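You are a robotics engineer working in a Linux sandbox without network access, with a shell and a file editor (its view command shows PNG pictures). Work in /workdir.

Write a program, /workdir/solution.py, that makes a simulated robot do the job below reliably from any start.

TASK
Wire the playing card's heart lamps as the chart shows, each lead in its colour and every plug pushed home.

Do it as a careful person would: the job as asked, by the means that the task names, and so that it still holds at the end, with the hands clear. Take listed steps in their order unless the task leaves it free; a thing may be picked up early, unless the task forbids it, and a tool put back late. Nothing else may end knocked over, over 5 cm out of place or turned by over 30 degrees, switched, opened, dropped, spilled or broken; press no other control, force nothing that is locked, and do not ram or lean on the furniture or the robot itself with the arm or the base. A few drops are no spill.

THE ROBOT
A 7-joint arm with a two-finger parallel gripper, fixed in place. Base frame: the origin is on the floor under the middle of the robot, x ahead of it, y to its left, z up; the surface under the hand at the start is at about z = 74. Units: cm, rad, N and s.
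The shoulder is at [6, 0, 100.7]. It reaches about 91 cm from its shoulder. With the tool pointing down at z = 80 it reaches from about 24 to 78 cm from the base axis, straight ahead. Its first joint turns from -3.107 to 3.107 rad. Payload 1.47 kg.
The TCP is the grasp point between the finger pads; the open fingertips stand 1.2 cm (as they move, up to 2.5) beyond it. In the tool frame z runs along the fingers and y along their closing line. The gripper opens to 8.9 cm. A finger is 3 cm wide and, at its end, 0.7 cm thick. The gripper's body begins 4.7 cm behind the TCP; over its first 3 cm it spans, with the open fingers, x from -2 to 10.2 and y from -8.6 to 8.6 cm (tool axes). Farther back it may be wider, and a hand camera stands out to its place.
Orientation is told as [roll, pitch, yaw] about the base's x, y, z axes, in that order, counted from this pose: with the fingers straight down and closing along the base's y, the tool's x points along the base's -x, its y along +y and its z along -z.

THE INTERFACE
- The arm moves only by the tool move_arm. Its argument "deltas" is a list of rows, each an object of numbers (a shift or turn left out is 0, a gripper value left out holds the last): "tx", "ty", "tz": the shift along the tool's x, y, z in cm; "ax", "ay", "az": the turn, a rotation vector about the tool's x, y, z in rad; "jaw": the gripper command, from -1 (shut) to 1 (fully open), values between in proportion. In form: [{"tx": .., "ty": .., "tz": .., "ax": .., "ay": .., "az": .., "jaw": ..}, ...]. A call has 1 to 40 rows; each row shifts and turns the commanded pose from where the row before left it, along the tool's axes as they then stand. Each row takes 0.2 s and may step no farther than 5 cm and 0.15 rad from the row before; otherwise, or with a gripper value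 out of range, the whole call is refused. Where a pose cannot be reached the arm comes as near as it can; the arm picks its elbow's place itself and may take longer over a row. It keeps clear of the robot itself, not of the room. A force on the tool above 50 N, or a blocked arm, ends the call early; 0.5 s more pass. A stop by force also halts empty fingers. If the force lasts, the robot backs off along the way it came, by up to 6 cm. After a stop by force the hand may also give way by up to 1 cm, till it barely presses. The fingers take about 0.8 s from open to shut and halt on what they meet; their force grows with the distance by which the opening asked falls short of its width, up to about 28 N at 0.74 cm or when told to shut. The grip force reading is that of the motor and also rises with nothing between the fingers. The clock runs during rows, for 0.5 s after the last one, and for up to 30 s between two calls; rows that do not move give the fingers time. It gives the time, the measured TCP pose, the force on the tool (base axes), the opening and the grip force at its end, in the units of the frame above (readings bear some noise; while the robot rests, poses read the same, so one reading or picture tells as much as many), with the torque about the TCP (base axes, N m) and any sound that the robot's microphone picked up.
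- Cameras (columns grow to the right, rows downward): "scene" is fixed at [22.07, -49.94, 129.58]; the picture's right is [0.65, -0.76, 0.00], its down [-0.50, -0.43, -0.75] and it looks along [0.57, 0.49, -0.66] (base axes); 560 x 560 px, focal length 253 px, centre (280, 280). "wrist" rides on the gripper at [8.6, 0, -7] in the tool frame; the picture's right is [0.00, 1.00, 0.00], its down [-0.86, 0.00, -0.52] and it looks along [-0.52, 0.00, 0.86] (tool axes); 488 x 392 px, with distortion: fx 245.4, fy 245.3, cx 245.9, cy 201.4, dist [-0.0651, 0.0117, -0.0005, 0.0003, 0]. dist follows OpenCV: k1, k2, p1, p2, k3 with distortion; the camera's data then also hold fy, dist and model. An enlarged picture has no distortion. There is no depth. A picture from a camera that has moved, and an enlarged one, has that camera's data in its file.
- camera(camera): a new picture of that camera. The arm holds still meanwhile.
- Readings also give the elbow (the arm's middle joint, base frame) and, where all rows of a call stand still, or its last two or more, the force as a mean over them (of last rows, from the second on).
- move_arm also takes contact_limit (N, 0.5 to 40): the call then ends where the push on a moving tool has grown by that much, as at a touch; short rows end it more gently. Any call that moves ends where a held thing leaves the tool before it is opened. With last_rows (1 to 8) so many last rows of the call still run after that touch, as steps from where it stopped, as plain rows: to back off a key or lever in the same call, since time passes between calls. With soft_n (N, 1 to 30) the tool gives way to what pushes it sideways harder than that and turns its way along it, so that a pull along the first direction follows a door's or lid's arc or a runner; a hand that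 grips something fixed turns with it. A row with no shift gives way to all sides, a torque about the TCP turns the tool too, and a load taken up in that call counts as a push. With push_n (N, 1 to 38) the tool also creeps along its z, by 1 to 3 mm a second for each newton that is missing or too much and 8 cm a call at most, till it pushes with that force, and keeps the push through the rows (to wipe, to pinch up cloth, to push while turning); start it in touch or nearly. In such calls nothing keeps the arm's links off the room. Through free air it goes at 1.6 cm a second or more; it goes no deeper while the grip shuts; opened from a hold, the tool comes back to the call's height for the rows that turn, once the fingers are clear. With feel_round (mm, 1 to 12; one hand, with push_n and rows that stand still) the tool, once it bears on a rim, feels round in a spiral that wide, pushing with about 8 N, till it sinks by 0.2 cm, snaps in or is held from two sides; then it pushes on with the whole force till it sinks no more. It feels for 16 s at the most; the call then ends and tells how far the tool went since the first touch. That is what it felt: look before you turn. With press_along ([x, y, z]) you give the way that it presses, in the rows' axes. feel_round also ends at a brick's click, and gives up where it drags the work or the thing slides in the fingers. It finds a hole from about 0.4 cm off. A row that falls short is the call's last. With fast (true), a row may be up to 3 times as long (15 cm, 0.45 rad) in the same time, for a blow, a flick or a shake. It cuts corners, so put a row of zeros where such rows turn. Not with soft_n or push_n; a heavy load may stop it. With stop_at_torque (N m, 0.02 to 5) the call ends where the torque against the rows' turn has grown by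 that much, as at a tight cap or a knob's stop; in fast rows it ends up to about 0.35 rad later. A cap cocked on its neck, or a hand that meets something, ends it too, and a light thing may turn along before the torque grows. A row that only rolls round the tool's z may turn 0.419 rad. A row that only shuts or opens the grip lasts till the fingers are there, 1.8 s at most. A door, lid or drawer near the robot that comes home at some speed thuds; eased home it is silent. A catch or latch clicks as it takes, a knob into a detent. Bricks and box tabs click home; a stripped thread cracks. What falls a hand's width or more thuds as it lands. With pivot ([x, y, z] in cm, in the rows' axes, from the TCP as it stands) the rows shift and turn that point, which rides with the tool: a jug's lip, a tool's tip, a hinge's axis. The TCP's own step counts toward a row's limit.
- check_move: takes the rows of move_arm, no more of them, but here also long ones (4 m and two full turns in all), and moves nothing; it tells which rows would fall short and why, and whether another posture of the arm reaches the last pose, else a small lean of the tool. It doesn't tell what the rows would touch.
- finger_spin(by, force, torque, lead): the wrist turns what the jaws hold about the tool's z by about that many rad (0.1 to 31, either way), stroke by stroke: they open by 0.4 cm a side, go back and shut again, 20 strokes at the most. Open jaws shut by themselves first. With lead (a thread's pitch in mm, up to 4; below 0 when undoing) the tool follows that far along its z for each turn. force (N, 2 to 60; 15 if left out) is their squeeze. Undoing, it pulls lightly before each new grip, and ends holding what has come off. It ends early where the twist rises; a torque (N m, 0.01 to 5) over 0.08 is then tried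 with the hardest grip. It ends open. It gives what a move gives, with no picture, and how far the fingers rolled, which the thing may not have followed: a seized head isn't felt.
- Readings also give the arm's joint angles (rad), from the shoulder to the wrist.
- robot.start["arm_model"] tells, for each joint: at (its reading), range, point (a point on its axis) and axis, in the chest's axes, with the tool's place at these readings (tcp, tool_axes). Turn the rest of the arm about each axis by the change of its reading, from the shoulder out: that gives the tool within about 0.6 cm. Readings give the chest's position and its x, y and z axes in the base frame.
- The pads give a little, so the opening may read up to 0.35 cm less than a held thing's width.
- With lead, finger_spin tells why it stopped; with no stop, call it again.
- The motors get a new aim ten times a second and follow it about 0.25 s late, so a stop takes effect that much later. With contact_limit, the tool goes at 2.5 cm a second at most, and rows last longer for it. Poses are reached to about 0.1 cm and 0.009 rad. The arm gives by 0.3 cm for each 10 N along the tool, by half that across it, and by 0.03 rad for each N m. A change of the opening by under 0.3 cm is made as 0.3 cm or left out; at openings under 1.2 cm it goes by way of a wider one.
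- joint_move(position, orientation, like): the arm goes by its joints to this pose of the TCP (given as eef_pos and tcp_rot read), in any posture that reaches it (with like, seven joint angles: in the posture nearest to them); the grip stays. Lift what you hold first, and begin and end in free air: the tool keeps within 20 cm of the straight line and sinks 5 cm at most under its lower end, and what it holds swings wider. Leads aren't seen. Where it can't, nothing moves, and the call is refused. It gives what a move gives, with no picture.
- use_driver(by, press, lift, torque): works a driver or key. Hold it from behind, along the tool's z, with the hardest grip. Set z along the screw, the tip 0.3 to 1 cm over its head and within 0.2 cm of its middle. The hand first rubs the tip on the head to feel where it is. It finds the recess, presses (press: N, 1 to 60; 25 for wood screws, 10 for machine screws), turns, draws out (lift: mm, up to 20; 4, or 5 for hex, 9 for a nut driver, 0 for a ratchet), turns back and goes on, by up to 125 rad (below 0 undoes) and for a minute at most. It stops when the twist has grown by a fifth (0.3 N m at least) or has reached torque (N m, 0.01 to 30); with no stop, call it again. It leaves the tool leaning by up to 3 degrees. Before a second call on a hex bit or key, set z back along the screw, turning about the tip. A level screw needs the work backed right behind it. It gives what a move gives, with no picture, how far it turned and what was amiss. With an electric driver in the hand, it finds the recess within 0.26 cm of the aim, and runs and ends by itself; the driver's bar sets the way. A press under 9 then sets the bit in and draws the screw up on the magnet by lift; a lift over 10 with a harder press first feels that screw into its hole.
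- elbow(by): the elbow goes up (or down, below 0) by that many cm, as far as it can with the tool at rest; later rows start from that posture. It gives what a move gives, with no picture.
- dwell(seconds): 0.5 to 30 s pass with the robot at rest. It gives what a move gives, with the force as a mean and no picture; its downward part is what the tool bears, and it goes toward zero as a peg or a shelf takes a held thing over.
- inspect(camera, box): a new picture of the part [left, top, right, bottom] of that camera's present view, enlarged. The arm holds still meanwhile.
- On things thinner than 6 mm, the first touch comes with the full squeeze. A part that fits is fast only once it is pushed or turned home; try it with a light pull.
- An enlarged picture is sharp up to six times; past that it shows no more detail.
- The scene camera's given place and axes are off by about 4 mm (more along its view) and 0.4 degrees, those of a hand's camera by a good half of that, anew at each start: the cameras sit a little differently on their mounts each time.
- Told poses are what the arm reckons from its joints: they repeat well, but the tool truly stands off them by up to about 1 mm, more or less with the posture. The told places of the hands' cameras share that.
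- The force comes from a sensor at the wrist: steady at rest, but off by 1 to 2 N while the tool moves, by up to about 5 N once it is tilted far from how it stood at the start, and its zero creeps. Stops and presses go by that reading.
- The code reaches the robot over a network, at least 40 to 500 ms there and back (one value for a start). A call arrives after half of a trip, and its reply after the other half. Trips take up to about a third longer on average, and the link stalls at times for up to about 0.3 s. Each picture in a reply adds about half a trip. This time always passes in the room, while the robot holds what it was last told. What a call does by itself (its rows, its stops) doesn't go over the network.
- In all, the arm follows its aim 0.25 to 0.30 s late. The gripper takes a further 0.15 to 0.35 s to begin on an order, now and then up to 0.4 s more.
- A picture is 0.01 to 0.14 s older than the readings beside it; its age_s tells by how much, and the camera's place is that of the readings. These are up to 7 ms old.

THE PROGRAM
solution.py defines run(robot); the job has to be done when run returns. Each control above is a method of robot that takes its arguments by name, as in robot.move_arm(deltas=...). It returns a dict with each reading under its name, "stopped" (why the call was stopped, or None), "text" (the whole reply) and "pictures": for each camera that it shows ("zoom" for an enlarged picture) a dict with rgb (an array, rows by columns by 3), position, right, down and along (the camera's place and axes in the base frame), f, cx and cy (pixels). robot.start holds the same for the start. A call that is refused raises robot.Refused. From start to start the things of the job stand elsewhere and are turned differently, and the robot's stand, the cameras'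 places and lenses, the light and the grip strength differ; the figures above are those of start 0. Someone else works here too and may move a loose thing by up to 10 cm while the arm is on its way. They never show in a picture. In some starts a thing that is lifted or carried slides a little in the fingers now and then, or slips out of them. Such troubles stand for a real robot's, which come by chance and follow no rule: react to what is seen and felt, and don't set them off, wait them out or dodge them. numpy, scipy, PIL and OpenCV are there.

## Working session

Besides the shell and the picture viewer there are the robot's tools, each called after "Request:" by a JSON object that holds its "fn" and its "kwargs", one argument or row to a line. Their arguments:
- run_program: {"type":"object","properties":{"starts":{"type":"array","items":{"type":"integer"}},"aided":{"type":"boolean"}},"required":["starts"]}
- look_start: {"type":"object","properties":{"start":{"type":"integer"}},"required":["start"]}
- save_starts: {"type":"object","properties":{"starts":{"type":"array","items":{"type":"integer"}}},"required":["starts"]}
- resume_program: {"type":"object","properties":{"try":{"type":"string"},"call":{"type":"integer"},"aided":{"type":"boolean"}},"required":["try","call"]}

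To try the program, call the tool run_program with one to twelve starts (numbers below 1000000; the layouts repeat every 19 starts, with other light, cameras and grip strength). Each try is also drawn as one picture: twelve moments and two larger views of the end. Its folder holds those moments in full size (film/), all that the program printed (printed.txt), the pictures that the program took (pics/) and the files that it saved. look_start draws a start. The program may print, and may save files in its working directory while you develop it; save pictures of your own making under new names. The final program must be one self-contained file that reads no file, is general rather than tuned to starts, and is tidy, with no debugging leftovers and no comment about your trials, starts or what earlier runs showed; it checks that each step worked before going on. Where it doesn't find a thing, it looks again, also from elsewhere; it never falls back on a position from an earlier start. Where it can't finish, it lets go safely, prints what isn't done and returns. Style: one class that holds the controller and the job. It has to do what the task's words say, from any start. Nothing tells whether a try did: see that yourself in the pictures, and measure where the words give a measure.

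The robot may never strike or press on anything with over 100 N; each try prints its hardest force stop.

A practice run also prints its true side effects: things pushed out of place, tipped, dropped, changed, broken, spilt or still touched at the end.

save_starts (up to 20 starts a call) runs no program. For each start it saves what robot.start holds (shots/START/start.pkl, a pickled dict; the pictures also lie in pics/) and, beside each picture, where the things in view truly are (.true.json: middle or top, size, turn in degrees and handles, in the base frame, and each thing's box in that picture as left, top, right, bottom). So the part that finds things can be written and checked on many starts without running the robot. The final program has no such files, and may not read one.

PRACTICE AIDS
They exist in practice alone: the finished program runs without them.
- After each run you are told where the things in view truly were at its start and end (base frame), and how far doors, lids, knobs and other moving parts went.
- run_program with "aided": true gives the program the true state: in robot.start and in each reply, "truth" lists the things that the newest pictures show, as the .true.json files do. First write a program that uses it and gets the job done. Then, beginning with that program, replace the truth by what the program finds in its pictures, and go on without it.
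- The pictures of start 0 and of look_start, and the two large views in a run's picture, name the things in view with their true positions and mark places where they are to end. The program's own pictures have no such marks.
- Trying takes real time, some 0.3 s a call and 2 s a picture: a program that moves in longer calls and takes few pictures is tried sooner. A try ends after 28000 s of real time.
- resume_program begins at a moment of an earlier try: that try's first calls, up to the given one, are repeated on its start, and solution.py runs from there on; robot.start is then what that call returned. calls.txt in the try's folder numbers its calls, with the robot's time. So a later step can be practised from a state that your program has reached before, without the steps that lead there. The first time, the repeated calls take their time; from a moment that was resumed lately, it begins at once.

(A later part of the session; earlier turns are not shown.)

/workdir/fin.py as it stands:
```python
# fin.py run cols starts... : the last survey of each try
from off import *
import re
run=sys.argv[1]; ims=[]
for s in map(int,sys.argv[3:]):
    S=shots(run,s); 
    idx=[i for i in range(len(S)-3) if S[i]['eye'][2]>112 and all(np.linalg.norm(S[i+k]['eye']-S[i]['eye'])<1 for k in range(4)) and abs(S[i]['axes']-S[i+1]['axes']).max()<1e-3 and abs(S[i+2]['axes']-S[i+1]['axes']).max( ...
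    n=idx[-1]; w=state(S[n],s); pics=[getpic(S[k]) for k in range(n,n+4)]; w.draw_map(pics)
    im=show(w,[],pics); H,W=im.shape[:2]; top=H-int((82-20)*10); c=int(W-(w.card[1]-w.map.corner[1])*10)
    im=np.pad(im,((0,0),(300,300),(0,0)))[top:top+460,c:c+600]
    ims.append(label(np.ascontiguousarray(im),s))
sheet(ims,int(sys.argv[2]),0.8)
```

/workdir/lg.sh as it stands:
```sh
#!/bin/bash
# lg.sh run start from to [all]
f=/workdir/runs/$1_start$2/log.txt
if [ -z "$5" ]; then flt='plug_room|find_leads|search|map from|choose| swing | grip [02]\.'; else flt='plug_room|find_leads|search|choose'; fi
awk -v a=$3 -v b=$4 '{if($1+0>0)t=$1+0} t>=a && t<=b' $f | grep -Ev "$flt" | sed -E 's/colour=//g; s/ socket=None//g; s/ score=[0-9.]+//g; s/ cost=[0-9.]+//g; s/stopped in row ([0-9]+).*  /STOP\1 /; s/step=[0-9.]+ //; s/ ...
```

Request:
{"fn": "run_program", "kwargs": {
  "starts": [19,20,21,22,23,24,25,26,27,28]
}}

```text
start 19: the program ran to its end; ended at 1426 s after 786 calls; force stops 0; side effects: none; picture: runs/021_start19/film.png
truly, at the start (base frame, cm): red lead middle [64.6, 31.9, 74.2]; red plug middle [76.5, 29.9, 74.6], turned -110.0 degrees; red plug middle [75.0, 25.8, 74.6], turned -110.0 degrees; blue lead middle [69.3, -31.5, 74.5]; blue plug middle [80.9, -35.0, 74.6], turned -119.0 degrees; blue plug middle [78.8, -38.9, 74.6], turned -119.0 degrees; green lead middle [50.8, -34.2, 74.3]; green plug middle [63.2, -33.7, 74.6], turned -102.0 degrees; green plug middle [62.4, -38.2, 74.6], turned -98.0 degrees; green lead middle [63.2, -39.9, 74.2]; green plug middle [74.1, -45.5, 74.6], turned -127.0 degrees; green plug middle [71.5, -49.0, 74.6], turned -127.0 degrees; green lead middle [52.3, 17.4, 74.2]; green plug middle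 [64.0, 19.6, 74.6], turned -82.0 degrees; green plug middle [64.7, 15.2, 74.6], turned -82.0 degrees; green lead middle [66.5, 42.3, 74.2]
truly, at the end (base frame, cm): red lead middle [55.5, 2.7, 76.5]; red plug middle [70.5, -3.3, 76.0], turned -91.0 degrees; red plug middle [55.0, -2.8, 76.0], turned -90.0 degrees; blue lead middle [55.4, -14.4, 76.9]; blue plug middle [55.2, -11.7, 76.0], turned -90.0 degrees; blue plug middle [70.7, -7.0, 76.0], turned -90.0 degrees; green lead middle [54.9, -17.3, 78.0]; green plug middle [55.2, -19.7, 76.0], turned -90.0 degrees; green plug middle [70.7, -23.3, 76.0], turned -90.0 degrees; green lead middle [59.7, -16.1, 78.1]; green plug middle [70.7, -19.7, 76.0], turned -90.0 degrees; green plug middle [70.7, -10.6, 76.0], turned -89.0 degrees; green lead middle [47.3, -7.0, 74.7]; green plug middle [55.2, 9.3, 76.0], turned -90.0 degrees; green plug middle [55.2, -23.3, 76.0], turned -90.0 degrees; green lead middle [54.8, 12.8, 75.6]
green lead: 2 OUT to 3 IN
green lead: 3 OUT to 4 IN
green lead: 2 IN to 1 OUT
red lead: battery to controller POWER
blue lead: button to controller BUTTON
green lead: 1 IN to controller OUT
fault 3 IN 0.2 1.16 [4.9, -1.2, -0.1]
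fault controller POWER 0.35 1.12 [6.5, -0.2, -0.1]
fault 3 OUT 0.9 1.16 [2.1, 0.2, -0.1]
3 OUT: the plug stands out by 0.80 cm; pushing it home
3 OUT: the plug stands out by 0.48 cm; pushing it home

start 20: the program ran to its end; ended at 1669 s after 839 calls; force stops 0; side effects: none; picture: runs/021_start20/film.png
truly, at the start (base frame, cm): red lead middle [46.4, 28.2, 74.2]; red plug middle [58.3, 30.0, 74.6], turned -92.0 degrees; red plug middle [58.2, 25.5, 74.6], turned -92.0 degrees; blue lead middle [70.3, -28.2, 74.2]; blue plug middle [82.0, -23.9, 74.6], turned -91.0 degrees; blue plug middle [81.9, -28.3, 74.6], turned -91.0 degrees; green lead middle [52.6, -38.5, 74.2]; green plug middle [63.9, -33.6, 74.6], turned -77.0 degrees; green plug middle [64.9, -37.9, 74.6], turned -77.0 degrees; green lead middle [61.6, -56.2, 74.2]; green plug middle [70.9, -48.8, 74.6], turned -53.0 degrees; green plug middle [73.5, -52.3, 74.6], turned -53.0 degrees; green lead middle [54.2, 24.7, 74.3]; green plug middle [65.4, 24.6, 74.6], turned -84.0 degrees; green plug middle [65.9, 20.2, 74.6], turned -84.0 degrees; green lead middle [69.1, 25.0, 74.3]
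truly, at the end (base frame, cm): red lead middle [55.5, 7.6, 76.5]; red plug middle [70.5, 1.6, 76.0], turned -90.0 degrees; red plug middle [55.0, 2.2, 76.0], turned -90.0 degrees; blue lead middle [55.5, -9.6, 76.3]; blue plug middle [55.2, -6.7, 76.0], turned -90.0 degrees; blue plug middle [70.7, -2.0, 76.0], turned -90.0 degrees; green lead middle [56.4, 17.3, 75.8]; green plug middle [55.2, 10.7, 76.0], turned -90.0 degrees; green plug middle [70.7, 14.3, 76.0], turned -90.0 degrees; green lead middle [53.8, -19.7, 75.6]; green plug middle [55.2, -14.7, 76.0], turned -91.0 degrees; green plug middle [70.7, -18.3, 76.0], turned -90.0 degrees; green lead middle [49.1, -1.1, 75.1]; green plug middle [55.2, -18.3, 76.0], turned -91.0 degrees; green plug middle [55.2, 14.3, 76.0], turned -90.0 degrees; green lead middle [59.9, -11.6, 77.2]
green lead: 2 OUT to 3 IN
3 OUT: the fingers did not close on a plug; trying again
green lead: 3 OUT to 4 IN
green lead: 2 IN to 1 OUT
red lead: battery to controller POWER
blue lead: button to controller BUTTON
1 IN: the fingers landed on something; trying again
green lead: 1 IN to controller OUT
fault button 0.2 1.17 [5.3, -1.5, 0.5]
fault 2 OUT 0.35 1.17 [7.7, -2.6, 0.8]
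fault controller OUT 0.9 1.11 [2.9, -1.5, 0.5]
controller OUT: the plug stands out by 0.74 cm; pushing it home

start 21: the program ran to its end; ended at 1148 s after 673 calls; force stops 0; side effects: none; picture: runs/021_start21/film.png
truly, at the start (base frame, cm): red lead middle [56.4, 42.5, 74.2]; red plug middle [68.3, 40.5, 74.6], turned -110.0 degrees; red plug middle [66.8, 36.3, 74.6], turned -110.0 degrees; blue lead middle [54.4, -24.2, 74.2]; blue plug middle [66.1, -20.5, 74.6], turned -83.0 degrees; blue plug middle [66.7, -24.9, 74.6], turned -83.0 degrees; green lead middle [70.2, -42.5, 74.2]; green plug middle [78.6, -33.5, 74.6], turned -53.0 degrees; green plug middle [81.2, -37.0, 74.6], turned -53.0 degrees; green lead middle [60.0, -31.7, 74.2]; green plug middle [72.1, -29.2, 74.6], turned -88.0 degrees; green plug middle [72.2, -33.5, 74.6], turned -88.0 degrees; green lead middle [51.1, 31.1, 74.2]; green plug middle [63.4, 31.1, 74.6], turned -100.0 degrees; green plug middle [62.6, 26.8, 74.6], turned -100.0 degrees; green lead middle [71.6, 30.1, 74.2]
truly, at the end (base frame, cm): red lead middle [55.3, 12.3, 76.4]; red plug middle [70.5, 6.6, 76.0], turned -90.0 degrees; red plug middle [55.0, 7.2, 76.0], turned -90.0 degrees; blue lead middle [56.6, -6.0, 76.3]; blue plug middle [55.2, -1.7, 76.0], turned -90.0 degrees; blue plug middle [70.7, 3.0, 76.0], turned -88.0 degrees; green lead middle [59.9, -4.9, 78.2]; green plug middle [70.7, -9.7, 76.0], turned -90.0 degrees; green plug middle [70.7, -0.6, 76.0], turned -90.0 degrees; green lead middle [53.7, -13.5, 75.9]; green plug middle [55.2, -9.7, 76.0], turned -90.0 degrees; green plug middle [70.7, -13.3, 76.0], turned -90.0 degrees; green lead middle [47.3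, 3.0, 74.6]; green plug middle [55.2, 19.3, 76.0], turned -90.0 degrees; green plug middle [55.2, -13.3, 76.0], turned -91.0 degrees; green lead middle [54.5, 22.8, 74.9]
green lead: 2 OUT to 3 IN
green lead: 3 OUT to 4 IN
green lead: 2 IN to 1 OUT
red lead: battery to controller POWER
blue lead: button to controller BUTTON
green lead: 1 IN to controller OUT
fault button 0.2 1.17 [3.7, -3.0, -0.3]
fault 2 OUT 0.35 1.17 [3.9, -2.0, -0.3]
fault 1 IN 0.9 1.12 [2.6, -2.0, -0.3]
1 IN: the plug stands out by 0.77 cm; pushing it home

start 22: the program ran to its end; ended at 1531 s after 738 calls; force stops 0; side effects: none; picture: runs/021_start22/film.png
truly, at the start (base frame, cm): red lead middle [66.8, 24.6, 74.2]; blue lead middle [70.8, -35.4, 74.2]; blue plug middle [82.9, -32.9, 74.6], turned -89.0 degrees; green lead middle [52.3, -37.1, 74.2]; green plug middle [63.6, -41.8, 74.6], turned -123.0 degrees; green plug middle [61.2, -45.5, 74.6], turned -123.0 degrees; green lead middle [61.5, -54.5, 74.2]; green plug middle [72.7, -49.3, 74.6], turned -75.0 degrees; green plug middle [73.8, -53.6, 74.6], turned -75.0 degrees; green lead middle [47.7, 19.7, 74.2]; green plug middle [59.3, 23.5, 74.6], turned -82.0 degrees; green plug middle [60.0, 19.2, 74.6], turned -82.0 degrees; green lead middle [55.5, 44.3, 74.2]; green plug middle [67.8, 43.5, 74.6], turned -104.0 degrees; green plug middle [66.7, 39.2, 74.6], turned -104.0 degrees
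truly, at the end (base frame, cm): red lead middle [55.8, 2.9, 76.5]; red plug middle [70.5, -3.4, 76.0], turned -90.0 degrees; red plug middle [55.0, -2.8, 76.0], turned -90.0 degrees; blue lead middle [58.2, -6.3, 77.4]; blue plug middle [70.7, -7.0, 76.0], turned -90.0 degrees; blue plug middle [55.2, -11.7, 76.0], turned 90.0 degrees; green lead middle [54.8, -26.7, 75.6]; green plug middle [55.2, -19.7, 76.0], turned -90.0 degrees; green plug middle [70.7, -23.3, 76.0], turned -90.0 degrees; green lead middle [59.6, -15.3, 77.2]; green plug middle [70.7, -19.7, 76.0], turned -90.0 degrees; green plug middle [70.7, -10.6, 76.0], turned -90.0 degrees; green lead middle [47.3, -7.0, 74.7]; green plug middle [55.2, 9.3, 76.0], turned -90.0 degrees; green plug middle [55.2, -23.3, 76.0], turned -90.0 degrees; green lead middle [54.7, 12.5, 75.6]
green lead: 2 OUT to 3 IN
green lead: 3 OUT to 4 IN
green lead: 2 IN to 1 OUT
red lead: battery to controller POWER
blue lead: button to controller BUTTON
green lead: 1 IN to controller OUT
fault button 0.2 1.15 [4.9, 0.4, -0.5]
fault 3 IN 0.35 1.15 [7.3, 1.1, -0.3]
fault controller OUT 0.9 1.12 [2.2, 2.2, -0.3]
controller OUT: the plug stands out by 0.76 cm; pushing it home

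start 23: the program ran to its end; ended at 1495 s after 784 calls; force stops 0; side effects: none; picture: runs/021_start23/film.png
truly, at the start (base frame, cm): red lead middle [45.2, 36.9, 74.2]; red plug middle [56.8, 40.3, 74.6], turned -84.0 degrees; red plug middle [57.3, 35.9, 74.6], turned -84.0 degrees; blue lead middle [54.6, -20.4, 74.2]; blue plug middle [67.2, -19.9, 74.6], turned -110.0 degrees; blue plug middle [65.7, -24.0, 74.6], turned -110.0 degrees; green lead middle [69.5, -28.1, 74.3]; green plug middle [81.7, -27.1, 74.6], turned -93.0 degrees; green plug middle [81.5, -31.4, 74.6], turned -95.0 degrees; green lead middle [62.8, -31.3, 74.3]; green lead middle [60.7, 27.7, 74.2]; green plug middle [71.1, 33.2, 74.6], turned -62.0 degrees; green plug middle [73.2, 29.3, 74.6], turned -62.0 degrees; green lead middle [52.7, 45.9, 74.2]; green plug middle [64.8, 47.7, 74.6], turned -92.0 degrees; green plug middle [64.7, 43.3, 74.6], turned -92.0 degrees
truly, at the end (base frame, cm): red lead middle [55.0, 13.0, 76.5]; red plug middle [69.5, 6.6, 75.5], turned -102.0 degrees; red plug middle [55.0, 7.2, 76.0], turned -90.0 degrees; blue lead middle [56.3, -4.6, 76.6]; blue plug middle [55.2, -1.7, 76.0], turned -90.0 degrees; blue plug middle [70.7, 3.0, 76.0], turned -90.0 degrees; green lead middle [53.3, -14.5, 75.8]; green plug middle [55.2, -9.7, 76.0], turned -90.0 degrees; green plug middle [70.7, -13.3, 76.0], turned -90.0 degrees; green lead middle [60.8, -8.8, 77.2]; green plug middle [70.7, -9.7, 76.0], turned -90.0 degrees; green plug middle [70.7, -0.6, 76.0], turned -89.0 degrees; green lead middle [47.4, 3.2, 74.7]; green plug middle [55.2, 19.3, 76.0], turned -90.0 degrees; green plug middle [55.2, -13.3, 76.0],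 turned -90.0 degrees; green lead middle [54.8, 22.9, 75.6]
green lead: 2 OUT to 3 IN
green lead: 3 OUT to 4 IN
green lead: 2 IN to 1 OUT
red lead: battery to controller POWER
blue lead: button to controller BUTTON
green lead: 1 IN to controller OUT
fault failed 2 IN something is in the way
fault controller BUTTON 0.35 1.16 [7.8, 2.3, -1.0]
fault controller POWER 0.9 1.16 [0.1, 2.4, -1.0]
controller POWER: the plug stands out by 1.25 cm; pushing it home
controller POWER: the plug stands out by 0.98 cm; pushing it home
controller POWER: the plug stands out by 0.98 cm; pushing it home
not done: the red lead from battery to controller POWER

start 24: the program ran to its end; ended at 1475 s after 901 calls; force stops 0; side effects: none; picture: runs/021_start24/film.png
truly, at the start (base frame, cm): red lead middle [60.0, 26.0, 74.2]; red plug middle [71.3, 30.2, 74.6], turned -80.0 degrees; red plug middle [72.0, 25.8, 74.6], turned -80.0 degrees; blue lead middle [52.6, -39.6, 74.2]; blue plug middle [61.6, -31.3, 74.6], turned -57.0 degrees; blue plug middle [64.0, -35.0, 74.6], turned -57.0 degrees; green lead middle [65.8, -40.9, 74.3]; green plug middle [77.3, -34.8, 74.6], turned -70.0 degrees; green plug middle [77.1, -39.6, 74.6], turned -66.0 degrees; green lead middle [59.1, -47.3, 74.3]; green plug middle [70.9, -46.1, 74.6], turned -100.0 degrees; green plug middle [71.3, -51.0, 74.6], turned -97.0 degrees; green lead middle [56.6, 16.4, 74.2]; green plug middle [67.5, 20.1, 74.6], turned -67.0 degrees; green plug middle [69.2, 16.1, 74.6], turned -67.0 degrees; green lead middle [52.9, 35.6, 74.2]
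truly, at the end (base frame, cm): red lead middle [55.6, 2.7, 76.5]; red plug middle [70.5, -3.4, 76.0], turned -90.0 degrees; red plug middle [55.0, -2.8, 76.0], turned -90.0 degrees; blue lead middle [55.4, -14.4, 76.5]; blue plug middle [70.7, -7.0, 76.0], turned 90.0 degrees; blue plug middle [55.2, -11.7, 76.0], turned 90.0 degrees; green lead middle [57.9, -16.1, 76.9]; green plug middle [55.2, -19.7, 76.0], turned 90.0 degrees; green plug middle [70.7, -23.3, 76.0], turned 90.0 degrees; green lead middle [67.8, -9.7, 76.7]; green plug middle [70.7, -10.6, 76.0], turned 90.0 degrees; green plug middle [70.7, -19.7, 76.0], turned 90.0 degrees; green lead middle [55.4, 13.7, 75.0]; green plug middle [70.7, 9.3, 76.0], turned -90.0 degrees; green plug middle [55.2, 5.7, 76.0], turned -89.0 degrees; green lead middle [47.3, -6.9, 74.6]
green lead: 2 OUT to 3 IN
green lead: 3 OUT to 4 IN
green lead: 2 IN to 1 OUT
red lead: battery to controller POWER
button: the fingers landed on something; trying again
button: the fingers landed on something; trying again
blue lead: button to controller BUTTON
green lead: 1 IN to controller OUT
fault 1 OUT 0.2 1.15 [6.2, -1.0, 0.1]
fault 3 OUT 0.35 1.15 [6.4, 3.1, 0.2]
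fault 4 IN 0.9 1.15 [2.1, 1.7, 0.1]
4 IN: the plug stands out by 0.68 cm; pushing it home
4 IN: the plug stands out by 0.37 cm; pushing it home

start 25: the program ran to its end; ended at 1201 s after 674 calls; force stops 0; side effects: none; picture: runs/021_start25/film.png
truly, at the start (base frame, cm): red lead middle [68.9, 35.8, 74.2]; red plug middle [80.0, 40.6, 74.6], turned -77.0 degrees; red plug middle [80.9, 36.3, 74.6], turned -77.0 degrees; blue lead middle [72.2, -30.7, 74.2]; blue plug middle [83.3, -25.4, 74.6], turned -75.0 degrees; blue plug middle [84.4, -29.7, 74.6], turned -75.0 degrees; green lead middle [67.0, -40.4, 74.2]; green plug middle [77.1, -33.9, 74.6], turned -68.0 degrees; green plug middle [78.8, -37.9, 74.6], turned -68.0 degrees; green lead middle [48.0, -35.2, 74.2]; green plug middle [59.9, -38.2, 74.6], turned -115.0 degrees; green plug middle [58.1, -42.2, 74.6], turned -115.0 degrees; green lead middle [60.4, 35.2, 74.3]; green plug middle [72.7, 32.0, 74.6], turned -107.0 degrees; green plug middle [70.1, 28.7, 74.6], turned -108.0 degrees; green lead middle [50.9, 54.3, 74.2]
truly, at the end (base frame, cm): red lead middle [54.7, 11.7, 76.2]; red plug middle [70.5, 6.6, 76.0], turned -90.0 degrees; red plug middle [55.0, 7.2, 76.0], turned -90.0 degrees; blue lead middle [55.1, -3.7, 76.2]; blue plug middle [55.2, -1.7, 76.0], turned -90.0 degrees; blue plug middle [70.7, 3.0, 76.0], turned -90.0 degrees; green lead middle [60.4, -6.4, 77.2]; green plug middle [70.7, -9.7, 76.0], turned -90.0 degrees; green plug middle [70.7, -0.6, 76.0], turned -89.0 degrees; green lead middle [54.7, -16.6, 75.6]; green plug middle [55.2, -9.7, 76.0], turned -90.0 degrees; green plug middle [70.7, -13.3, 76.0], turned -89.0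 degrees; green lead middle [54.7, 22.7, 75.6]; green plug middle [70.7, 19.3, 76.0], turned -90.0 degrees; green plug middle [55.2, 15.7, 76.0], turned -90.0 degrees; green lead middle [47.3, 3.0, 74.7]
green lead: 2 OUT to 3 IN
green lead: 3 OUT to 4 IN
green lead: 2 IN to 1 OUT
red lead: battery to controller POWER
blue lead: button to controller BUTTON
green lead: 1 IN to controller OUT
fault button 0.2 1.15 [3.4, 0.6, -0.2]
fault battery 0.35 1.15 [6.3, 1.9, 0.1]
fault controller OUT 0.9 1.11 [2.9, 1.6, -0.3]
controller OUT: the plug stands out by 0.81 cm; pushing it home

start 26: the program ran to its end; ended at 1333 s after 785 calls; force stops 0; side effects: none; picture: runs/021_start26/film.png
truly, at the start (base frame, cm): red lead middle [50.2, 25.6, 74.4]; red plug middle [60.8, 29.7, 74.6], turned -70.0 degrees; red plug middle [62.4, 25.5, 74.6], turned -70.0 degrees; blue lead middle [56.5, -22.4, 74.2]; blue plug middle [68.9, -21.0, 74.6], turned -101.0 degrees; blue plug middle [68.1, -25.3, 74.6], turned -101.0 degrees; green lead middle [66.3, -35.4, 74.2]; green plug middle [78.2, -32.2, 74.6], turned -85.0 degrees; green plug middle [78.5, -36.6, 74.6], turned -85.0 degrees; green lead middle [62.2, -51.6, 74.2]; green plug middle [71.9, -44.0, 74.6], turned -62.0 degrees; green plug middle [73.9, -47.8, 74.6], turned -62.0 degrees; green lead middle [61.1, 34.3, 74.2]; green plug middle [73.4, 35.5, 74.6], turned -95.0 degrees; green plug middle [73.0, 31.1, 74.6], turned -95.0 degrees; green lead middle [59.2, 53.4, 74.2]
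truly, at the end (base frame, cm): red lead middle [55.1, 13.1, 76.6]; red plug middle [69.6, 6.8, 75.4], turned -95.0 degrees; red plug middle [55.0, 7.2, 76.0], turned -90.0 degrees; blue lead middle [56.5, -6.2, 76.4]; blue plug middle [55.2, -1.7, 76.0], turned -90.0 degrees; blue plug middle [70.7, 3.0, 76.0], turned -90.0 degrees; green lead middle [53.4, -13.1, 76.2]; green plug middle [55.2, -9.7, 76.0], turned -90.0 degrees; green plug middle [70.7, -13.3, 76.0], turned -90.0 degrees; green lead middle [59.9, -5.2, 78.2]; green plug middle [70.7, -9.7, 76.0], turned -90.0 degrees; green plug middle [70.7, -0.6, 76.0], turned -90.0 degrees; green lead middle [47.4, 3.2, 74.6]; green plug middle [55.2, 19.3, 76.0], turned -90.0 degrees; green plug middle [55.2, -13.3, 76.0], turned -91.0 degrees; green lead middle [54.5, 22.7, 75.6]
green lead: 2 OUT to 3 IN
green lead: 3 OUT to 4 IN
green lead: 2 IN to 1 OUT
red lead: battery to controller POWER
blue lead: button to controller BUTTON
green lead: 1 IN to controller OUT
fault controller BUTTON 0.2 1.17 [5.5, -1.8, -0.4]
fault 3 OUT 0.35 1.12 [6.9, -1.3, -0.4]
fault controller POWER 0.9 1.12 [-0.2, -2.7, -0.1]
controller POWER: the plug stands out by 1.25 cm; pushing it home
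controller POWER: the plug stands out by 0.93 cm; pushing it home
controller POWER: the plug stands out by 0.94 cm; pushing it home
not done: the red lead from battery to controller POWER

start 27: the program ran to its end; ended at 1237 s after 737 calls; force stops 0; side effects: none; picture: runs/021_start27/film.png
truly, at the start (base frame, cm): red lead middle [70.1, 33.8, 74.2]; red plug middle [78.1, 42.9, 74.6], turned -52.0 degrees; red plug middle [80.8, 39.4, 74.6], turned -52.0 degrees; blue lead middle [52.2, -22.6, 74.2]; blue plug middle [64.0, -19.2, 74.6], turned -84.0 degrees; blue plug middle [64.4, -23.6, 74.6], turned -84.0 degrees; green lead middle [69.4, -28.7, 74.2]; green plug middle [81.8, -27.5, 74.6], turned -102.0 degrees; green plug middle [80.9, -31.8, 74.6], turned -102.0 degrees; green lead middle [70.2, -36.4, 74.2]; green plug middle [82.5, -36.9, 74.6], turned -103.0 degrees; green plug middle [81.5, -41.2, 74.6], turned -103.0 degrees; green lead middle [55.0, 26.5, 74.3]; green plug middle [65.6, 31.0, 74.6], turned -63.0 degrees; green plug middle [67.6, 27.1, 74.6], turned -63.0 degrees; green lead middle [49.1, 42.1, 74.2]
truly, at the end (base frame, cm): red lead middle [55.4, 12.4, 76.5]; red plug middle [70.5, 6.6, 76.0], turned -90.0 degrees; red plug middle [55.0, 7.2, 76.0], turned -90.0 degrees; blue lead middle [55.0, -3.4, 76.4]; blue plug middle [55.2, -1.7, 76.0], turned -90.0 degrees; blue plug middle [70.7, 3.0, 76.0], turned -90.0 degrees; green lead middle [54.8, -16.9, 75.6]; green plug middle [55.2, -9.7, 76.0], turned -90.0 degrees; green plug middle [70.7, -13.3, 76.0], turned -90.0 degrees; green lead middle [59.6, -5.3, 77.3]; green plug middle [70.7, -9.7, 76.0], turned -90.0 degrees; green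 plug middle [70.7, -0.6, 76.0], turned -90.0 degrees; green lead middle [47.4, 3.1, 74.7]; green plug middle [55.2, 19.3, 76.0], turned -90.0 degrees; green plug middle [55.2, -13.3, 76.0], turned -90.0 degrees; green lead middle [54.7, 22.7, 75.6]
green lead: 2 OUT to 3 IN
green lead: 3 OUT to 4 IN
green lead: 2 IN to 1 OUT
red lead: battery to controller POWER
blue lead: button to controller BUTTON
green lead: 1 IN to controller OUT
fault button 0.2 1.16 [2.4, 0.1, -0.2]
fault battery 0.35 1.16 [5.8, 0.7, -0.1]
fault 1 OUT 0.9 1.16 [2.4, 0.3, -0.3]
1 OUT: the plug stands out by 0.78 cm; pushing it home

start 28: the program ran to its end; ended at 1721 s after 1064 calls; force stops 0; side effects: none; picture: runs/021_start28/film.png
truly, at the start (base frame, cm): red lead middle [53.3, 28.1, 74.3]; red plug middle [65.4, 31.4, 74.6], turned -84.0 degrees; red plug middle [64.5, 28.0, 74.6], turned -76.0 degrees; blue lead middle [61.0, -30.9, 74.2]; blue plug middle [73.6, -31.6, 74.6], turned -116.0 degrees; blue plug middle [71.6, -35.5, 74.6], turned -117.0 degrees; green lead middle [60.0, -39.6, 74.3]; green plug middle [73.0, -41.0, 74.6], turned -102.0 degrees; green plug middle [70.5, -42.7, 74.6], turned -94.0 degrees; green lead middle [63.3, -46.1, 74.3]; green plug middle [74.4, -50.5, 74.6], turned -123.0 degrees; green plug middle [72.7, -54.5, 74.6], turned -123.0 degrees; green lead middle [61.5, 22.6, 74.3]; green plug middle [73.6, 21.3, 74.6], turned -104.0 degrees; green plug middle [72.7, 17.4, 74.6], turned -109.0 degrees; green lead middle [64.9, 42.2, 74.2]
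truly, at the end (base frame, cm): red lead middle [55.7, 2.7, 76.6]; red plug middle [70.5, -3.4, 76.0], turned -90.0 degrees; red plug middle [55.0, -2.8, 76.0], turned -90.0 degrees; blue lead middle [57.3, -15.2, 76.8]; blue plug middle [55.2, -11.7, 76.0], turned -90.0 degrees; blue plug middle [70.7, -7.0, 76.0], turned -90.0 degrees; green lead middle [69.8, -17.4, 77.5]; green plug middle [70.7, -19.7, 76.0], turned -90.0 degrees; green plug middle [70.7, -10.6, 76.0], turned -89.0 degrees; green lead middle [56.9, -25.2, 79.5]; green plug middle [55.2, -19.7, 76.0], turned -90.0 degrees; green plug middle [70.7, -23.3, 76.0], turned -90.0 degrees; green lead middle [47.4, -6.8, 74.6]; green plug middle [55.2, 9.3, 76.0], turned -90.0 degrees; green plug middle [55.2, -23.3, 76.0], turned -90.0 degrees; green lead middle [54.8, 12.9, 75.6]
green lead: 2 OUT to 3 IN
green lead: 3 OUT to 4 IN
green lead: 2 IN to 1 OUT
red lead: battery to controller POWER
blue lead: button to controller BUTTON
green lead: 1 IN to controller OUT
fault button 0.2 1.17 [5.1, -2.4, -0.4]
fault 1 IN 0.35 1.13 [8.5, -2.5, -0.4]
fault 2 OUT 0.9 1.13 [3.4, -1.7, -0.4]
2 OUT: the plug stands out by 0.81 cm; pushing it home
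controller OUT: the plug has come out
1 IN: the plug stands out by 0.11 cm; pushing it home
controller OUT: the cable is not where it was; trying again
controller OUT: the plug is not where it was; trying again
controller OUT: the cable is not where it was; trying again
controller OUT: the plug is not where it was; trying again
controller OUT: the cable is not where it was; trying again
controller OUT: the cable is not where it was; trying again
controller OUT: the cable is not where it was; trying again
controller OUT: the cable is not where it was; trying again
green lead: 1 IN to controller OUT
```

```bash
cd /workdir; grep -n -E "^[0-9]+ >connect|^[0-9]+ +>(drag|set_down|recover|reseat)|!" runs/021_start28/log.txt | cut -c1-170 | head -90; python3 fin.py 021 5 19 20 21 22 23 24 25 26 27 28
```

```text
23:35 >connect green 2 OUT None 23.004
42:41   >drag {colour=green pos=[72.9, 17.35, 74.41] yaw=-0.314 score=0.958 socket=None mate=[73.7, 21.35, 74.41] margin=37.835} 2 OUT
126:144 >connect green 3 IN 2 OUT -1.196
136:149   >drag {colour=green pos=[57.0, 15.6, 74.41] yaw=1.361 score=0.935 socket=None mate=[55.14, -24.01, 74.41] margin=41.777} 3 IN
211:247 >connect green 3 OUT None 23.004
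226:252   >drag {colour=green pos=[76.6, 38.02, 74.41] yaw=-0.209 score=0.946 socket=None mate=[77.4, 42.42, 74.41] margin=41.194} 3 OUT
305:354 >connect green 4 IN 3 OUT 27.604
361:419 >connect green 2 IN None -36.996
380:423   >drag {colour=green pos=[73.0, -41.08, 74.41] yaw=-0.209 score=0.941 socket=None mate=[70.5, -42.88, 74.41] margin=31.760} 2 IN
417:462   >drag {colour=green pos=[53.2, -38.48, 74.41] yaw=-0.105 score=0.769 socket=None mate=[54.2, -39.88, 74.41] margin=24.471} 2 IN
499:556 >connect green 1 OUT 2 IN -41.596
555:623 >connect red battery None 23.004
570:628   >drag {colour=red pos=[65.4, 31.28, 74.41] yaw=0.419 score=0.914 socket=None mate=[62.8, 14.68, 74.41] margin=38.137} battery
649:722 >connect red controller POWER battery 19.204
705:789 >connect blue button None -36.996
720:793   >drag {colour=blue pos=[73.6, -31.66, 74.41] yaw=-0.419 score=0.926 socket=None mate=[71.7, -35.66, 74.41] margin=31.633} button
799:888 >connect blue controller BUTTON button -33.696
855:953 >connect green 1 IN None -36.996
870:958   >drag {colour=green pos=[50.9, -29.83, 74.41] yaw=0.000 score=0.789 socket=None mate=[52.9, -32.23, 74.41] margin=37.977} 1 IN
903:990   >drag {colour=green pos=[47.1, -28.86, 74.41] yaw=0.209 score=0.818 socket=None mate=[45.2, -31.06, 74.41] margin=38.470} 1 IN
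981:1080 >connect green controller OUT 1 IN -32.746
991:1085   >drag {colour=green pos=[49.4, -33.07, 74.41] yaw=-1.152 score=0.740 socket=None mate=[71.31, -19.11, 74.41] margin=35.106} controller OUT
1149:1283   >reseat 2 OUT 0.812
1195:1324   >reseat 1 IN 0.111
1215:1351 >connect green controller OUT 1 IN -36.996
1225:1355   >drag {colour=green pos=[72.4, -13.29, 74.41] yaw=1.780 score=0.954 socket=None mate=[71.32, -18.99, 74.41] margin=5.000} controller OUT
1259:1390   >drag {colour=green pos=[72.5, -15.04, 74.41] yaw=1.885 score=0.907 socket=None mate=[71.32, -21.17, 74.41] margin=5.000} controller OUT
1263:1395     !find_cable the cable is not where it was
1264:1395   !drag the cable is not where it was
1265:1395   >recover controller OUT 1 IN
1289:1414     !locate the plug is not where it was
1290:1414   !pick the plug is not where it was
1291:1414   >recover controller OUT 1 IN
1309:1424   >drag {colour=green pos=[72.6, -13.59, 74.41] yaw=1.885 score=0.962 socket=None mate=[71.32, -19.25, 74.41] margin=17.044} controller OUT
1313:1430     !find_cable the cable is not where it was
1314:1430   !drag the cable is not where it was
1315:1430   >recover controller OUT 1 IN
1339:1448     !locate the plug is not where it was
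1340:1448   !pick the plug is not where it was
1341:1448   >recover controller OUT 1 IN
1359:1458   >drag {colour=green pos=[72.6, -13.61, 74.41] yaw=1.885 score=0.959 socket=None mate=[71.32, -19.23, 74.41] margin=17.415} controller OUT
1365:1468     !find_cable the cable is not where it was
1366:1468   !drag the cable is not where it was
1367:1468   >recover controller OUT 1 IN
1385:1480   >drag {colour=green pos=[56.7, -34.26, 74.41] yaw=-1.780 score=0.799 socket=None mate=[71.32, -19.75, 74.41] margin=7.475} controller OUT
1389:1486     !find_cable the cable is not where it was
1390:1486   !drag the cable is not where it was
1391:1486   >recover controller OUT 1 IN
1409:1496   >drag {colour=green pos=[72.5, -13.58, 74.41] yaw=1.885 score=0.958 socket=None mate=[71.32, -19.24, 74.41] margin=5.000} controller OUT
1416:1507     !find_cable the cable is not where it was
1417:1507   !drag the cable is not where it was
1418:1507   >recover controller OUT 1 IN
1436:1518   >drag {colour=green pos=[56.4, -34.07, 74.41] yaw=-1.780 score=0.805 socket=None mate=[71.32, -19.75, 74.41] margin=9.124} controller OUT
1440:1525     !find_cable the cable is not where it was
1441:1525   !drag the cable is not where it was
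1442:1525   >recover controller OUT 1 IN
1484:1563   >set_down controller OUT 1 IN
1523:1619   >set_down controller OUT 1 IN
```

View /workdir/tmp/m.png

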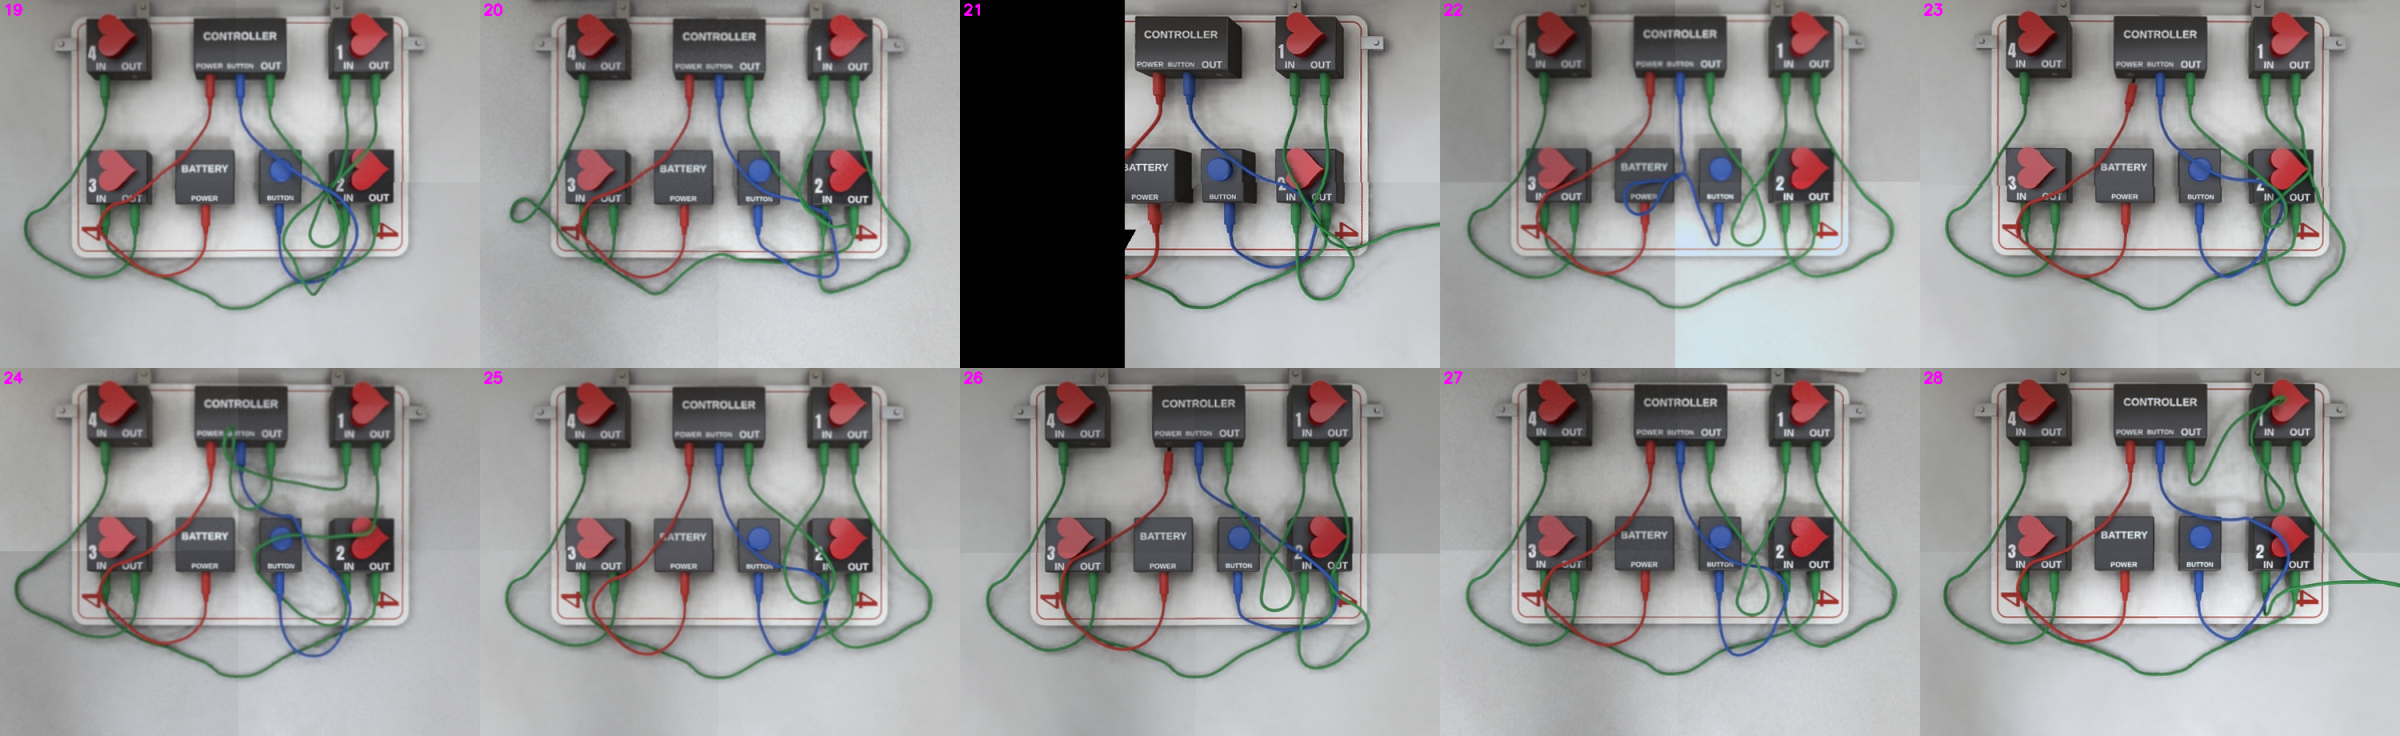

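```bash
cd /workdir; ls -la runs/021_start2[0-2]/shots.pkl; W=190 ./lg.sh 021 28 1165 1330 all | grep -v depth | cut -c1-175 | head -120
```

```text
-rw-r--r-- 1 agent agent 76393309 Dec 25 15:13 runs/021_start20/shots.pkl
-rw-r--r-- 1 agent agent 44696057 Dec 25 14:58 runs/021_start21/shots.pkl
-rw-r--r-- 1 agent agent 58948119 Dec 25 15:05 runs/021_start22/shots.pkl
1165 move [67.23,-10.55,78.02] <rot -0.00 -0.00> limit=5 -> True @ [67.23,-10.5,78.03] F [0.9,-0.6,-0.3] o 1.17 j [0.7,-2.92] #677
1165 find_ring <pic 211> [71.71,-10.62,76.02] green -> [71.71,-10.58,75.96]
1165 find_socket -> [71.71,-10.58,75.96]
1165 >push_home [71.71,-10.58,75.96] False
1166 move [68.03,-10.51,78.01] <rot -0.00 -0.00> limit=5 -> True @ [67.98,-10.51,78.02] F [0.6,-0.9,-0.6] o 1.17 j [0.68,-2.92] #679
1169 move [68.91,-10.51,78.02] limit=6 -> False @ [68.74,-10.57,77.98] F [-1.1,-1.5,-0.2] o 1.17 j [0.68,-2.93] STOP10 #680
1171 press 18 -> None @ [69.76,-10.56,78.01] F [-17.6,-0.9,5.9] o 1.17 j [0.67,-2.94] SNAP #681
1173 press 18 (0.00,0.00,0.00) -> None @ [69.76,-10.56,78.01] F [-17.5,-1.0,5.9] o 1.17 j [0.67,-2.94] #682
1173 push_home -> True
1174 move [69.97,-10.56,78.01] -> True @ [69.74,-10.58,77.99] F [-5.8,-1.7,1.1] o 1.17 j [0.67,-2.95] #683
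1175 grip 2.20 -> None @ [69.74,-10.58,77.99] F [0.3,-0.6,-0.5] o 2.18 j [0.67,-2.95] #684
1177 move [69.88,-10.57,87.56] limit=None -> True @ [69.93,-10.48,87.52] F [0.4,-0.8,-0.5] o 2.18 j [0.72,-3.0] #685
1178 grip 0 -> None @ [69.9,-10.53,87.53] F [0.4,-0.7,-0.4] o 0.0 j [0.72,-3.0] #686
1182 swing [64.14,-10.58,88.72] <rot 3.14 -0.50> -> None @ [64.11,-10.56,88.69] F [1.0,-1.0,-0.5] o 0.0 j [0.04,-0.47] #687
1182 connect -> -19.27
1182 grip 0 -> None @ [64.04,-10.51,88.69] F [1.0,-1.0,-0.5] o 0.0 j [0.04,-0.47] #688
1184 grip 2.20 -> None @ [64.12,-10.55,88.7] F [0.9,-1.2,-0.5] o 2.18 j [0.04,-0.47] #689
1188 swing [54.48,-11.72,86.93] <rot -0.00 -0.00> -> None @ [54.54,-11.67,86.94] F [0.6,-0.7,-0.4] o 2.18 j [-0.04,2.9] #690
1193 move [54.48,-11.72,77.93] <rot -0.00 -0.00> limit=5 -> True @ [54.47,-11.7,77.98] F [0.4,-0.9,-0.3] o 2.18 j [-0.05,2.89] #691
1194 grip 0 -> None @ [54.46,-11.72,77.98] F [0.1,-1.5,-0.4] o 1.17 j [-0.05,2.89] #692
1195 move [54.28,-11.71,77.95] -> True @ [54.45,-11.72,77.97] F [5.1,-2.4,-0.4] o 1.17 j [-0.05,2.89] #693
1197 grip 2.20 -> None @ [54.46,-11.72,77.97] F [0.5,-0.8,-0.4] o 2.18 j [-0.05,2.89] #694
1199 move [54.35,-11.72,87.54] limit=None -> True @ [55.1,-11.66,86.69] F [30.9,-3.8,-24.7] o 2.11 j [-0.07,2.92] #695
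1201 grip 0 -> None @ [54.32,-11.72,87.54] F [2.4,-2.3,-0.4] o 0.0 j [-0.07,2.9] #696
1201 grip 0 -> None @ [54.32,-11.72,87.54] F [2.4,-2.3,-0.4] o 0.0 j [-0.07,2.9] #696
1202 grip 2.20 -> None @ [54.33,-11.82,87.5] F [3.1,-3.1,-2.7] o 2.15 j [-0.07,2.9] #697
1204 swing [69.94,-19.73,87.01] <rot -0.00 -0.00> -> None @ [69.98,-19.76,87.01] F [0.3,-0.7,-0.5] o 2.18 j [-0.04,2.82] #698
1208 move [69.94,-19.73,78.01] <rot -0.00 -0.00> limit=5 -> True @ [69.96,-19.72,77.97] F [0.1,-0.8,0.0] o 2.18 j [-0.06,2.82] #699
1210 grip 0 -> None @ [69.94,-19.73,77.96] F [0.0,-0.7,-0.2] o 1.13 j [-0.06,2.82] #700
1211 move [69.6,-19.72,77.99] -> True @ [69.85,-19.73,77.96] F [8.5,-2.5,-0.4] o 1.13 j [-0.06,2.82] #701
1213 grip 2.20 -> None @ [69.85,-19.73,77.96] F [0.4,-0.9,-0.3] o 2.18 j [-0.06,2.82] #702
1215 move [69.7,-19.73,87.57] limit=None -> True @ [69.54,-19.75,87.56] F [0.4,-0.9,-0.8] o 2.18 j [-0.09,2.82] #703
1220 grip 0 -> None @ [69.56,-19.76,87.59] F [0.4,-0.8,-0.3] o 0.35 j [-0.08,2.82] #704
1222 grip 2.20 -> None @ [69.56,-19.75,87.59] F [0.5,-0.8,-0.3] o 2.15 j [-0.08,2.82] #705
1223 move [71.76,-23.13,87.57] -> True @ [71.76,-23.03,87.72] F [0.5,-0.2,-0.2] o 2.15 j [-0.09,2.78] #706
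1224 grip 0 -> None @ [71.73,-23.19,87.56] F [0.5,-0.7,-0.3] o 0.23 j [-0.09,2.78] #707
1226 grip 2.20 -> None @ [71.73,-23.19,87.56] F [0.6,-0.7,-0.5] o 2.15 j [-0.09,2.78] #708
1227 move [74.36,-26.13,87.63] -> True @ [73.05,-24.69,87.49] F [0.6,-0.8,-0.6] o 2.15 j [-0.08,2.78] #709
1228 grip 0 -> None @ [73.05,-24.69,87.53] F [0.7,-0.7,-0.5] o 0.23 j [-0.08,2.78] #710
1230 grip 2.20 -> None @ [73.05,-24.69,87.53] F [0.8,-0.8,-0.4] o 2.22 j [-0.08,2.78] #711
1230 move [76.66,-28.38,87.57] -> True @ [73.0,-24.77,87.54] F [0.7,-0.5,-0.4] o 2.22 j [-0.08,2.77] #712
1232 grip 0 -> None @ [73.04,-24.77,87.57] F [0.7,-0.7,-0.5] o 0.0 j [-0.08,2.78] #713
1233 grip 2.20 -> None @ [73.04,-24.77,87.57] F [0.7,-0.7,-0.5] o 2.18 j [-0.08,2.78] #714
1236 swing [54.46,-23.34,86.94] <rot -0.00 -0.00> -> None @ [54.49,-23.36,87.0] F [0.6,-0.6,-0.3] o 2.18 j [-0.05,2.68] #715
1240 move [54.46,-23.34,77.94] <rot -0.00 -0.00> limit=5 -> True @ [54.45,-23.33,77.74] F [0.6,-0.9,-0.2] o 2.18 j [-0.06,2.67] #716
1242 grip 0 -> None @ [54.45,-23.38,77.78] F [0.6,-0.8,-0.3] o 1.13 j [-0.06,2.66] #717
1244 move [53.55,-23.34,77.86] -> True @ [53.65,-23.34,77.81] F [3.4,-1.7,-0.4] o 1.13 j [-0.06,2.66] #718
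1246 grip 2.20 -> None @ [53.57,-23.29,77.8] F [0.8,-0.7,-0.1] o 2.18 j [-0.06,2.66] #719
1248 move [53.59,-23.34,87.59] limit=None -> True @ [53.58,-23.34,87.5] F [1.1,-0.9,-1.1] o 2.18 j [-0.05,2.67] #720
1249 grip 0 -> None @ [53.58,-23.36,87.48] F [1.2,-0.7,-0.5] o 0.2 j [-0.05,2.67] #721
1250 grip 2.20 -> None @ [53.58,-23.35,87.51] F [1.3,-0.7,-1.2] o 2.18 j [-0.05,2.67] #722
1251 move [57.11,-25.24,87.55] -> True @ [57.06,-25.27,87.52] F [0.6,-0.6,-0.6] o 2.18 j [-0.05,2.66] #723
1254 grip 0 -> None @ [57.12,-25.22,87.52] F [0.7,-0.5,-0.3] o 0.23 j [-0.05,2.67] #724
1255 grip 2.20 -> None @ [57.12,-25.22,87.52] F [0.6,-0.5,-0.5] o 2.15 j [-0.05,2.67] #725
1256 move [60.16,-27.81,87.54] -> True @ [60.21,-27.8,87.48] F [0.5,-0.7,-0.8] o 2.15 j [-0.06,2.65] #726
1261 grip 0 -> None @ [60.19,-27.81,87.51] F [0.6,-0.3,-0.5] o 0.31 j [-0.06,2.65] #727
1263 grip 2.20 -> None @ [60.19,-27.8,87.51] F [0.7,-0.2,-0.5] o 2.22 j [-0.06,2.65] #728
1264 move [64.03,-28.91,87.52] -> True @ [64.01,-28.84,87.48] F [-0.1,0.0,-1.0] o 2.22 j [-0.06,2.66] #729
1264 >check_plug 3 IN
1266 grip 0 -> None @ [64.03,-28.85,87.49] F [0.2,0.0,-0.3] o 0.23 j [-0.06,2.66] #730
1267 grip 2.20 -> None @ [64.03,-28.84,87.5] F [0.3,-0.2,-0.4] o 2.22 j [-0.06,2.66] #731
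1268 move [67.35,-31.1,87.5] -> True @ [67.35,-31.08,87.55] F [0.6,-0.5,-0.3] o 2.22 j [-0.06,2.65] #732
1269 grip 0 -> None @ [67.3,-31.06,87.48] F [0.6,-0.4,-0.4] o 0.0 j [-0.06,2.65] #733
1269 >stand_out 3 IN
1272 swing [48.62,9.34,88.74] <rot 3.14 -0.50> -> None @ [48.6,9.42,88.66] F [0.7,-0.6,-0.5] o 0.0 j [0.06,0.65] #734
1272 stand_out -> 0.00
1272 check_plug -> True
1272 >check_plug 3 OUT
1272 grip 0 -> None @ [48.57,9.43,88.72] F [0.7,-0.6,-0.5] o 0.0 j [0.06,0.65] #735
1272 >stand_out 3 OUT
1274 swing [48.64,5.72,88.74] <rot 3.14 -0.50> -> None @ [48.62,5.71,88.64] F [1.0,-1.0,-0.4] o 0.0 j [0.0,0.44] #736
1274 stand_out -> 0.00
1274 check_plug -> True
1274 >check_plug battery
1274 grip 0 -> None @ [48.58,5.74,88.7] F [1.0,-1.0,-0.4] o 0.0 j [0.0,0.44] #737
1274 >stand_out battery
1275 swing [48.68,-2.76,88.64] <rot 3.14 -0.50> -> None @ [48.72,-2.75,88.63] F [0.9,-0.5,-0.5] o 0.0 j [-0.01,-0.22] #738
1275 stand_out -> 0.00
1275 check_plug -> True
1275 >check_plug button
1275 grip 0 -> None @ [48.68,-2.7,88.65] F [0.9,-0.5,-0.5] o 0.0 j [-0.01,-0.22] #739
1275 >stand_out button
1277 swing [48.65,-11.72,88.73] <rot 3.14 -0.50> -> None @ [48.67,-11.73,88.73] F [1.1,-0.9,-0.4] o 0.0 j [-0.02,-0.79] #740
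1277 stand_out -> 0.00
1277 check_plug -> True
1277 >check_plug 2 IN
1277 grip 0 -> None @ [48.62,-11.65,88.74] F [1.1,-0.9,-0.4] o 0.0 j [-0.02,-0.79] #741
1277 >stand_out 2 IN
1279 swing [48.65,-19.72,88.73] <rot 3.14 -0.50> -> None @ [48.66,-19.76,88.72] F [0.9,-0.9,-0.3] o 0.0 j [-0.03,-1.1] #742
1279 stand_out -> 0.00
1279 check_plug -> True
1279 >check_plug 2 OUT
1279 grip 0 -> None @ [48.64,-19.68,88.74] F [0.9,-0.9,-0.3] o 0.0 j [-0.03,-1.1] #743
1279 >stand_out 2 OUT
1280 swing [48.62,-23.3,88.74] <rot 3.14 -0.50> -> None @ [48.66,-23.27,88.74] F [0.8,-0.8,-0.4] o 0.0 j [-0.08,-1.19] #744
1281 swing [48.62,-17.3,88.74] <rot 3.14 -0.50> -> None @ [48.67,-17.29,88.77] F [0.9,-0.9,-0.4] o 0.0 j [0.0,-1.03] #746
1283 swing [48.62,-29.3,88.74] <rot 3.14 -0.50> -> None @ [48.68,-29.22,88.76] F [0.9,-0.7,-0.4] o 0.0 j [-0.16,-1.3] #748
1283 stand_out -> 0.81
1283 >reseat 2 OUT 0.81
1286 grip 2.20 -> None @ [48.62,-29.28,88.76] F [0.8,-0.8,-0.3] o 2.18 j [-0.16,-1.3] #750
1291 swing [53.64,-23.34,86.94] <rot -0.00 -0.00> -> None @ [53.67,-23.35,86.96] F [0.7,-0.6,-0.4] o 2.18 j [-0.07,2.66] #751
1295 move [53.64,-23.34,77.94] <rot -0.00 -0.00> limit=5 -> True @ [53.6,-23.37,77.97] F [0.7,-0.8,-0.1] o 2.18 j [-0.04,2.68] #752
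1297 grip 0 -> None @ [53.6,-23.36,77.99] F [0.5,-0.5,0.0] o 1.17 j [-0.04,2.68] #753
1299 press 20 -> None @ [54.46,-23.35,78.0] F [-20.8,3.5,9.9] o 1.17 j [-0.05,2.68] #754
1300 move [54.67,-23.35,78.0] -> True @ [54.43,-23.33,77.97] F [-7.4,1.7,3.5] o 1.17 j [-0.05,2.69] #755
1301 grip 2.20 -> None @ [54.43,-23.33,77.98] F [0.5,-0.8,-0.3] o 2.18 j [-0.05,2.68] #756
1303 move [54.57,-23.34,87.56] limit=None -> True @ [54.6,-23.4,87.58] F [0.5,-0.8,-0.4] o 2.18 j [-0.07,2.68] #757
1305 grip 0 -> None @ [54.61,-23.4,87.57] F [0.5,-0.8,-0.4] o 0.0 j [-0.07,2.68] #758
1305 >stand_out 2 OUT
1310 swing [48.62,-23.3,88.74] <rot 3.14 -0.50> -> None @ [48.65,-23.31,88.72] F [0.7,-1.1,-0.3] o 0.0 j [0.04,-1.19] #759
1310 stand_out -> 0.00
1310 check_plug -> True
1310 >check_plug 4 IN
1310 grip 0 -> None @ [48.6,-23.25,88.72] F [0.7,-1.1,-0.3] o 0.0 j [0.04,-1.19] #760
1310 >stand_out 4 IN
1313 swing [64.17,9.32,88.75] <rot 3.14 -0.50> -> None @ [64.18,9.33,88.7] F [0.8,-1.4,-0.4] o 0.0 j [-0.02,0.42] #761
1313 stand_out -> 0.00
1313 check_plug -> True
1313 >check_plug controller POWER
1313 grip 0 -> None @ [64.11,9.43,88.71] F [0.8,-1.4,-0.4] o 0.0 j [-0.02,0.42] #762
```

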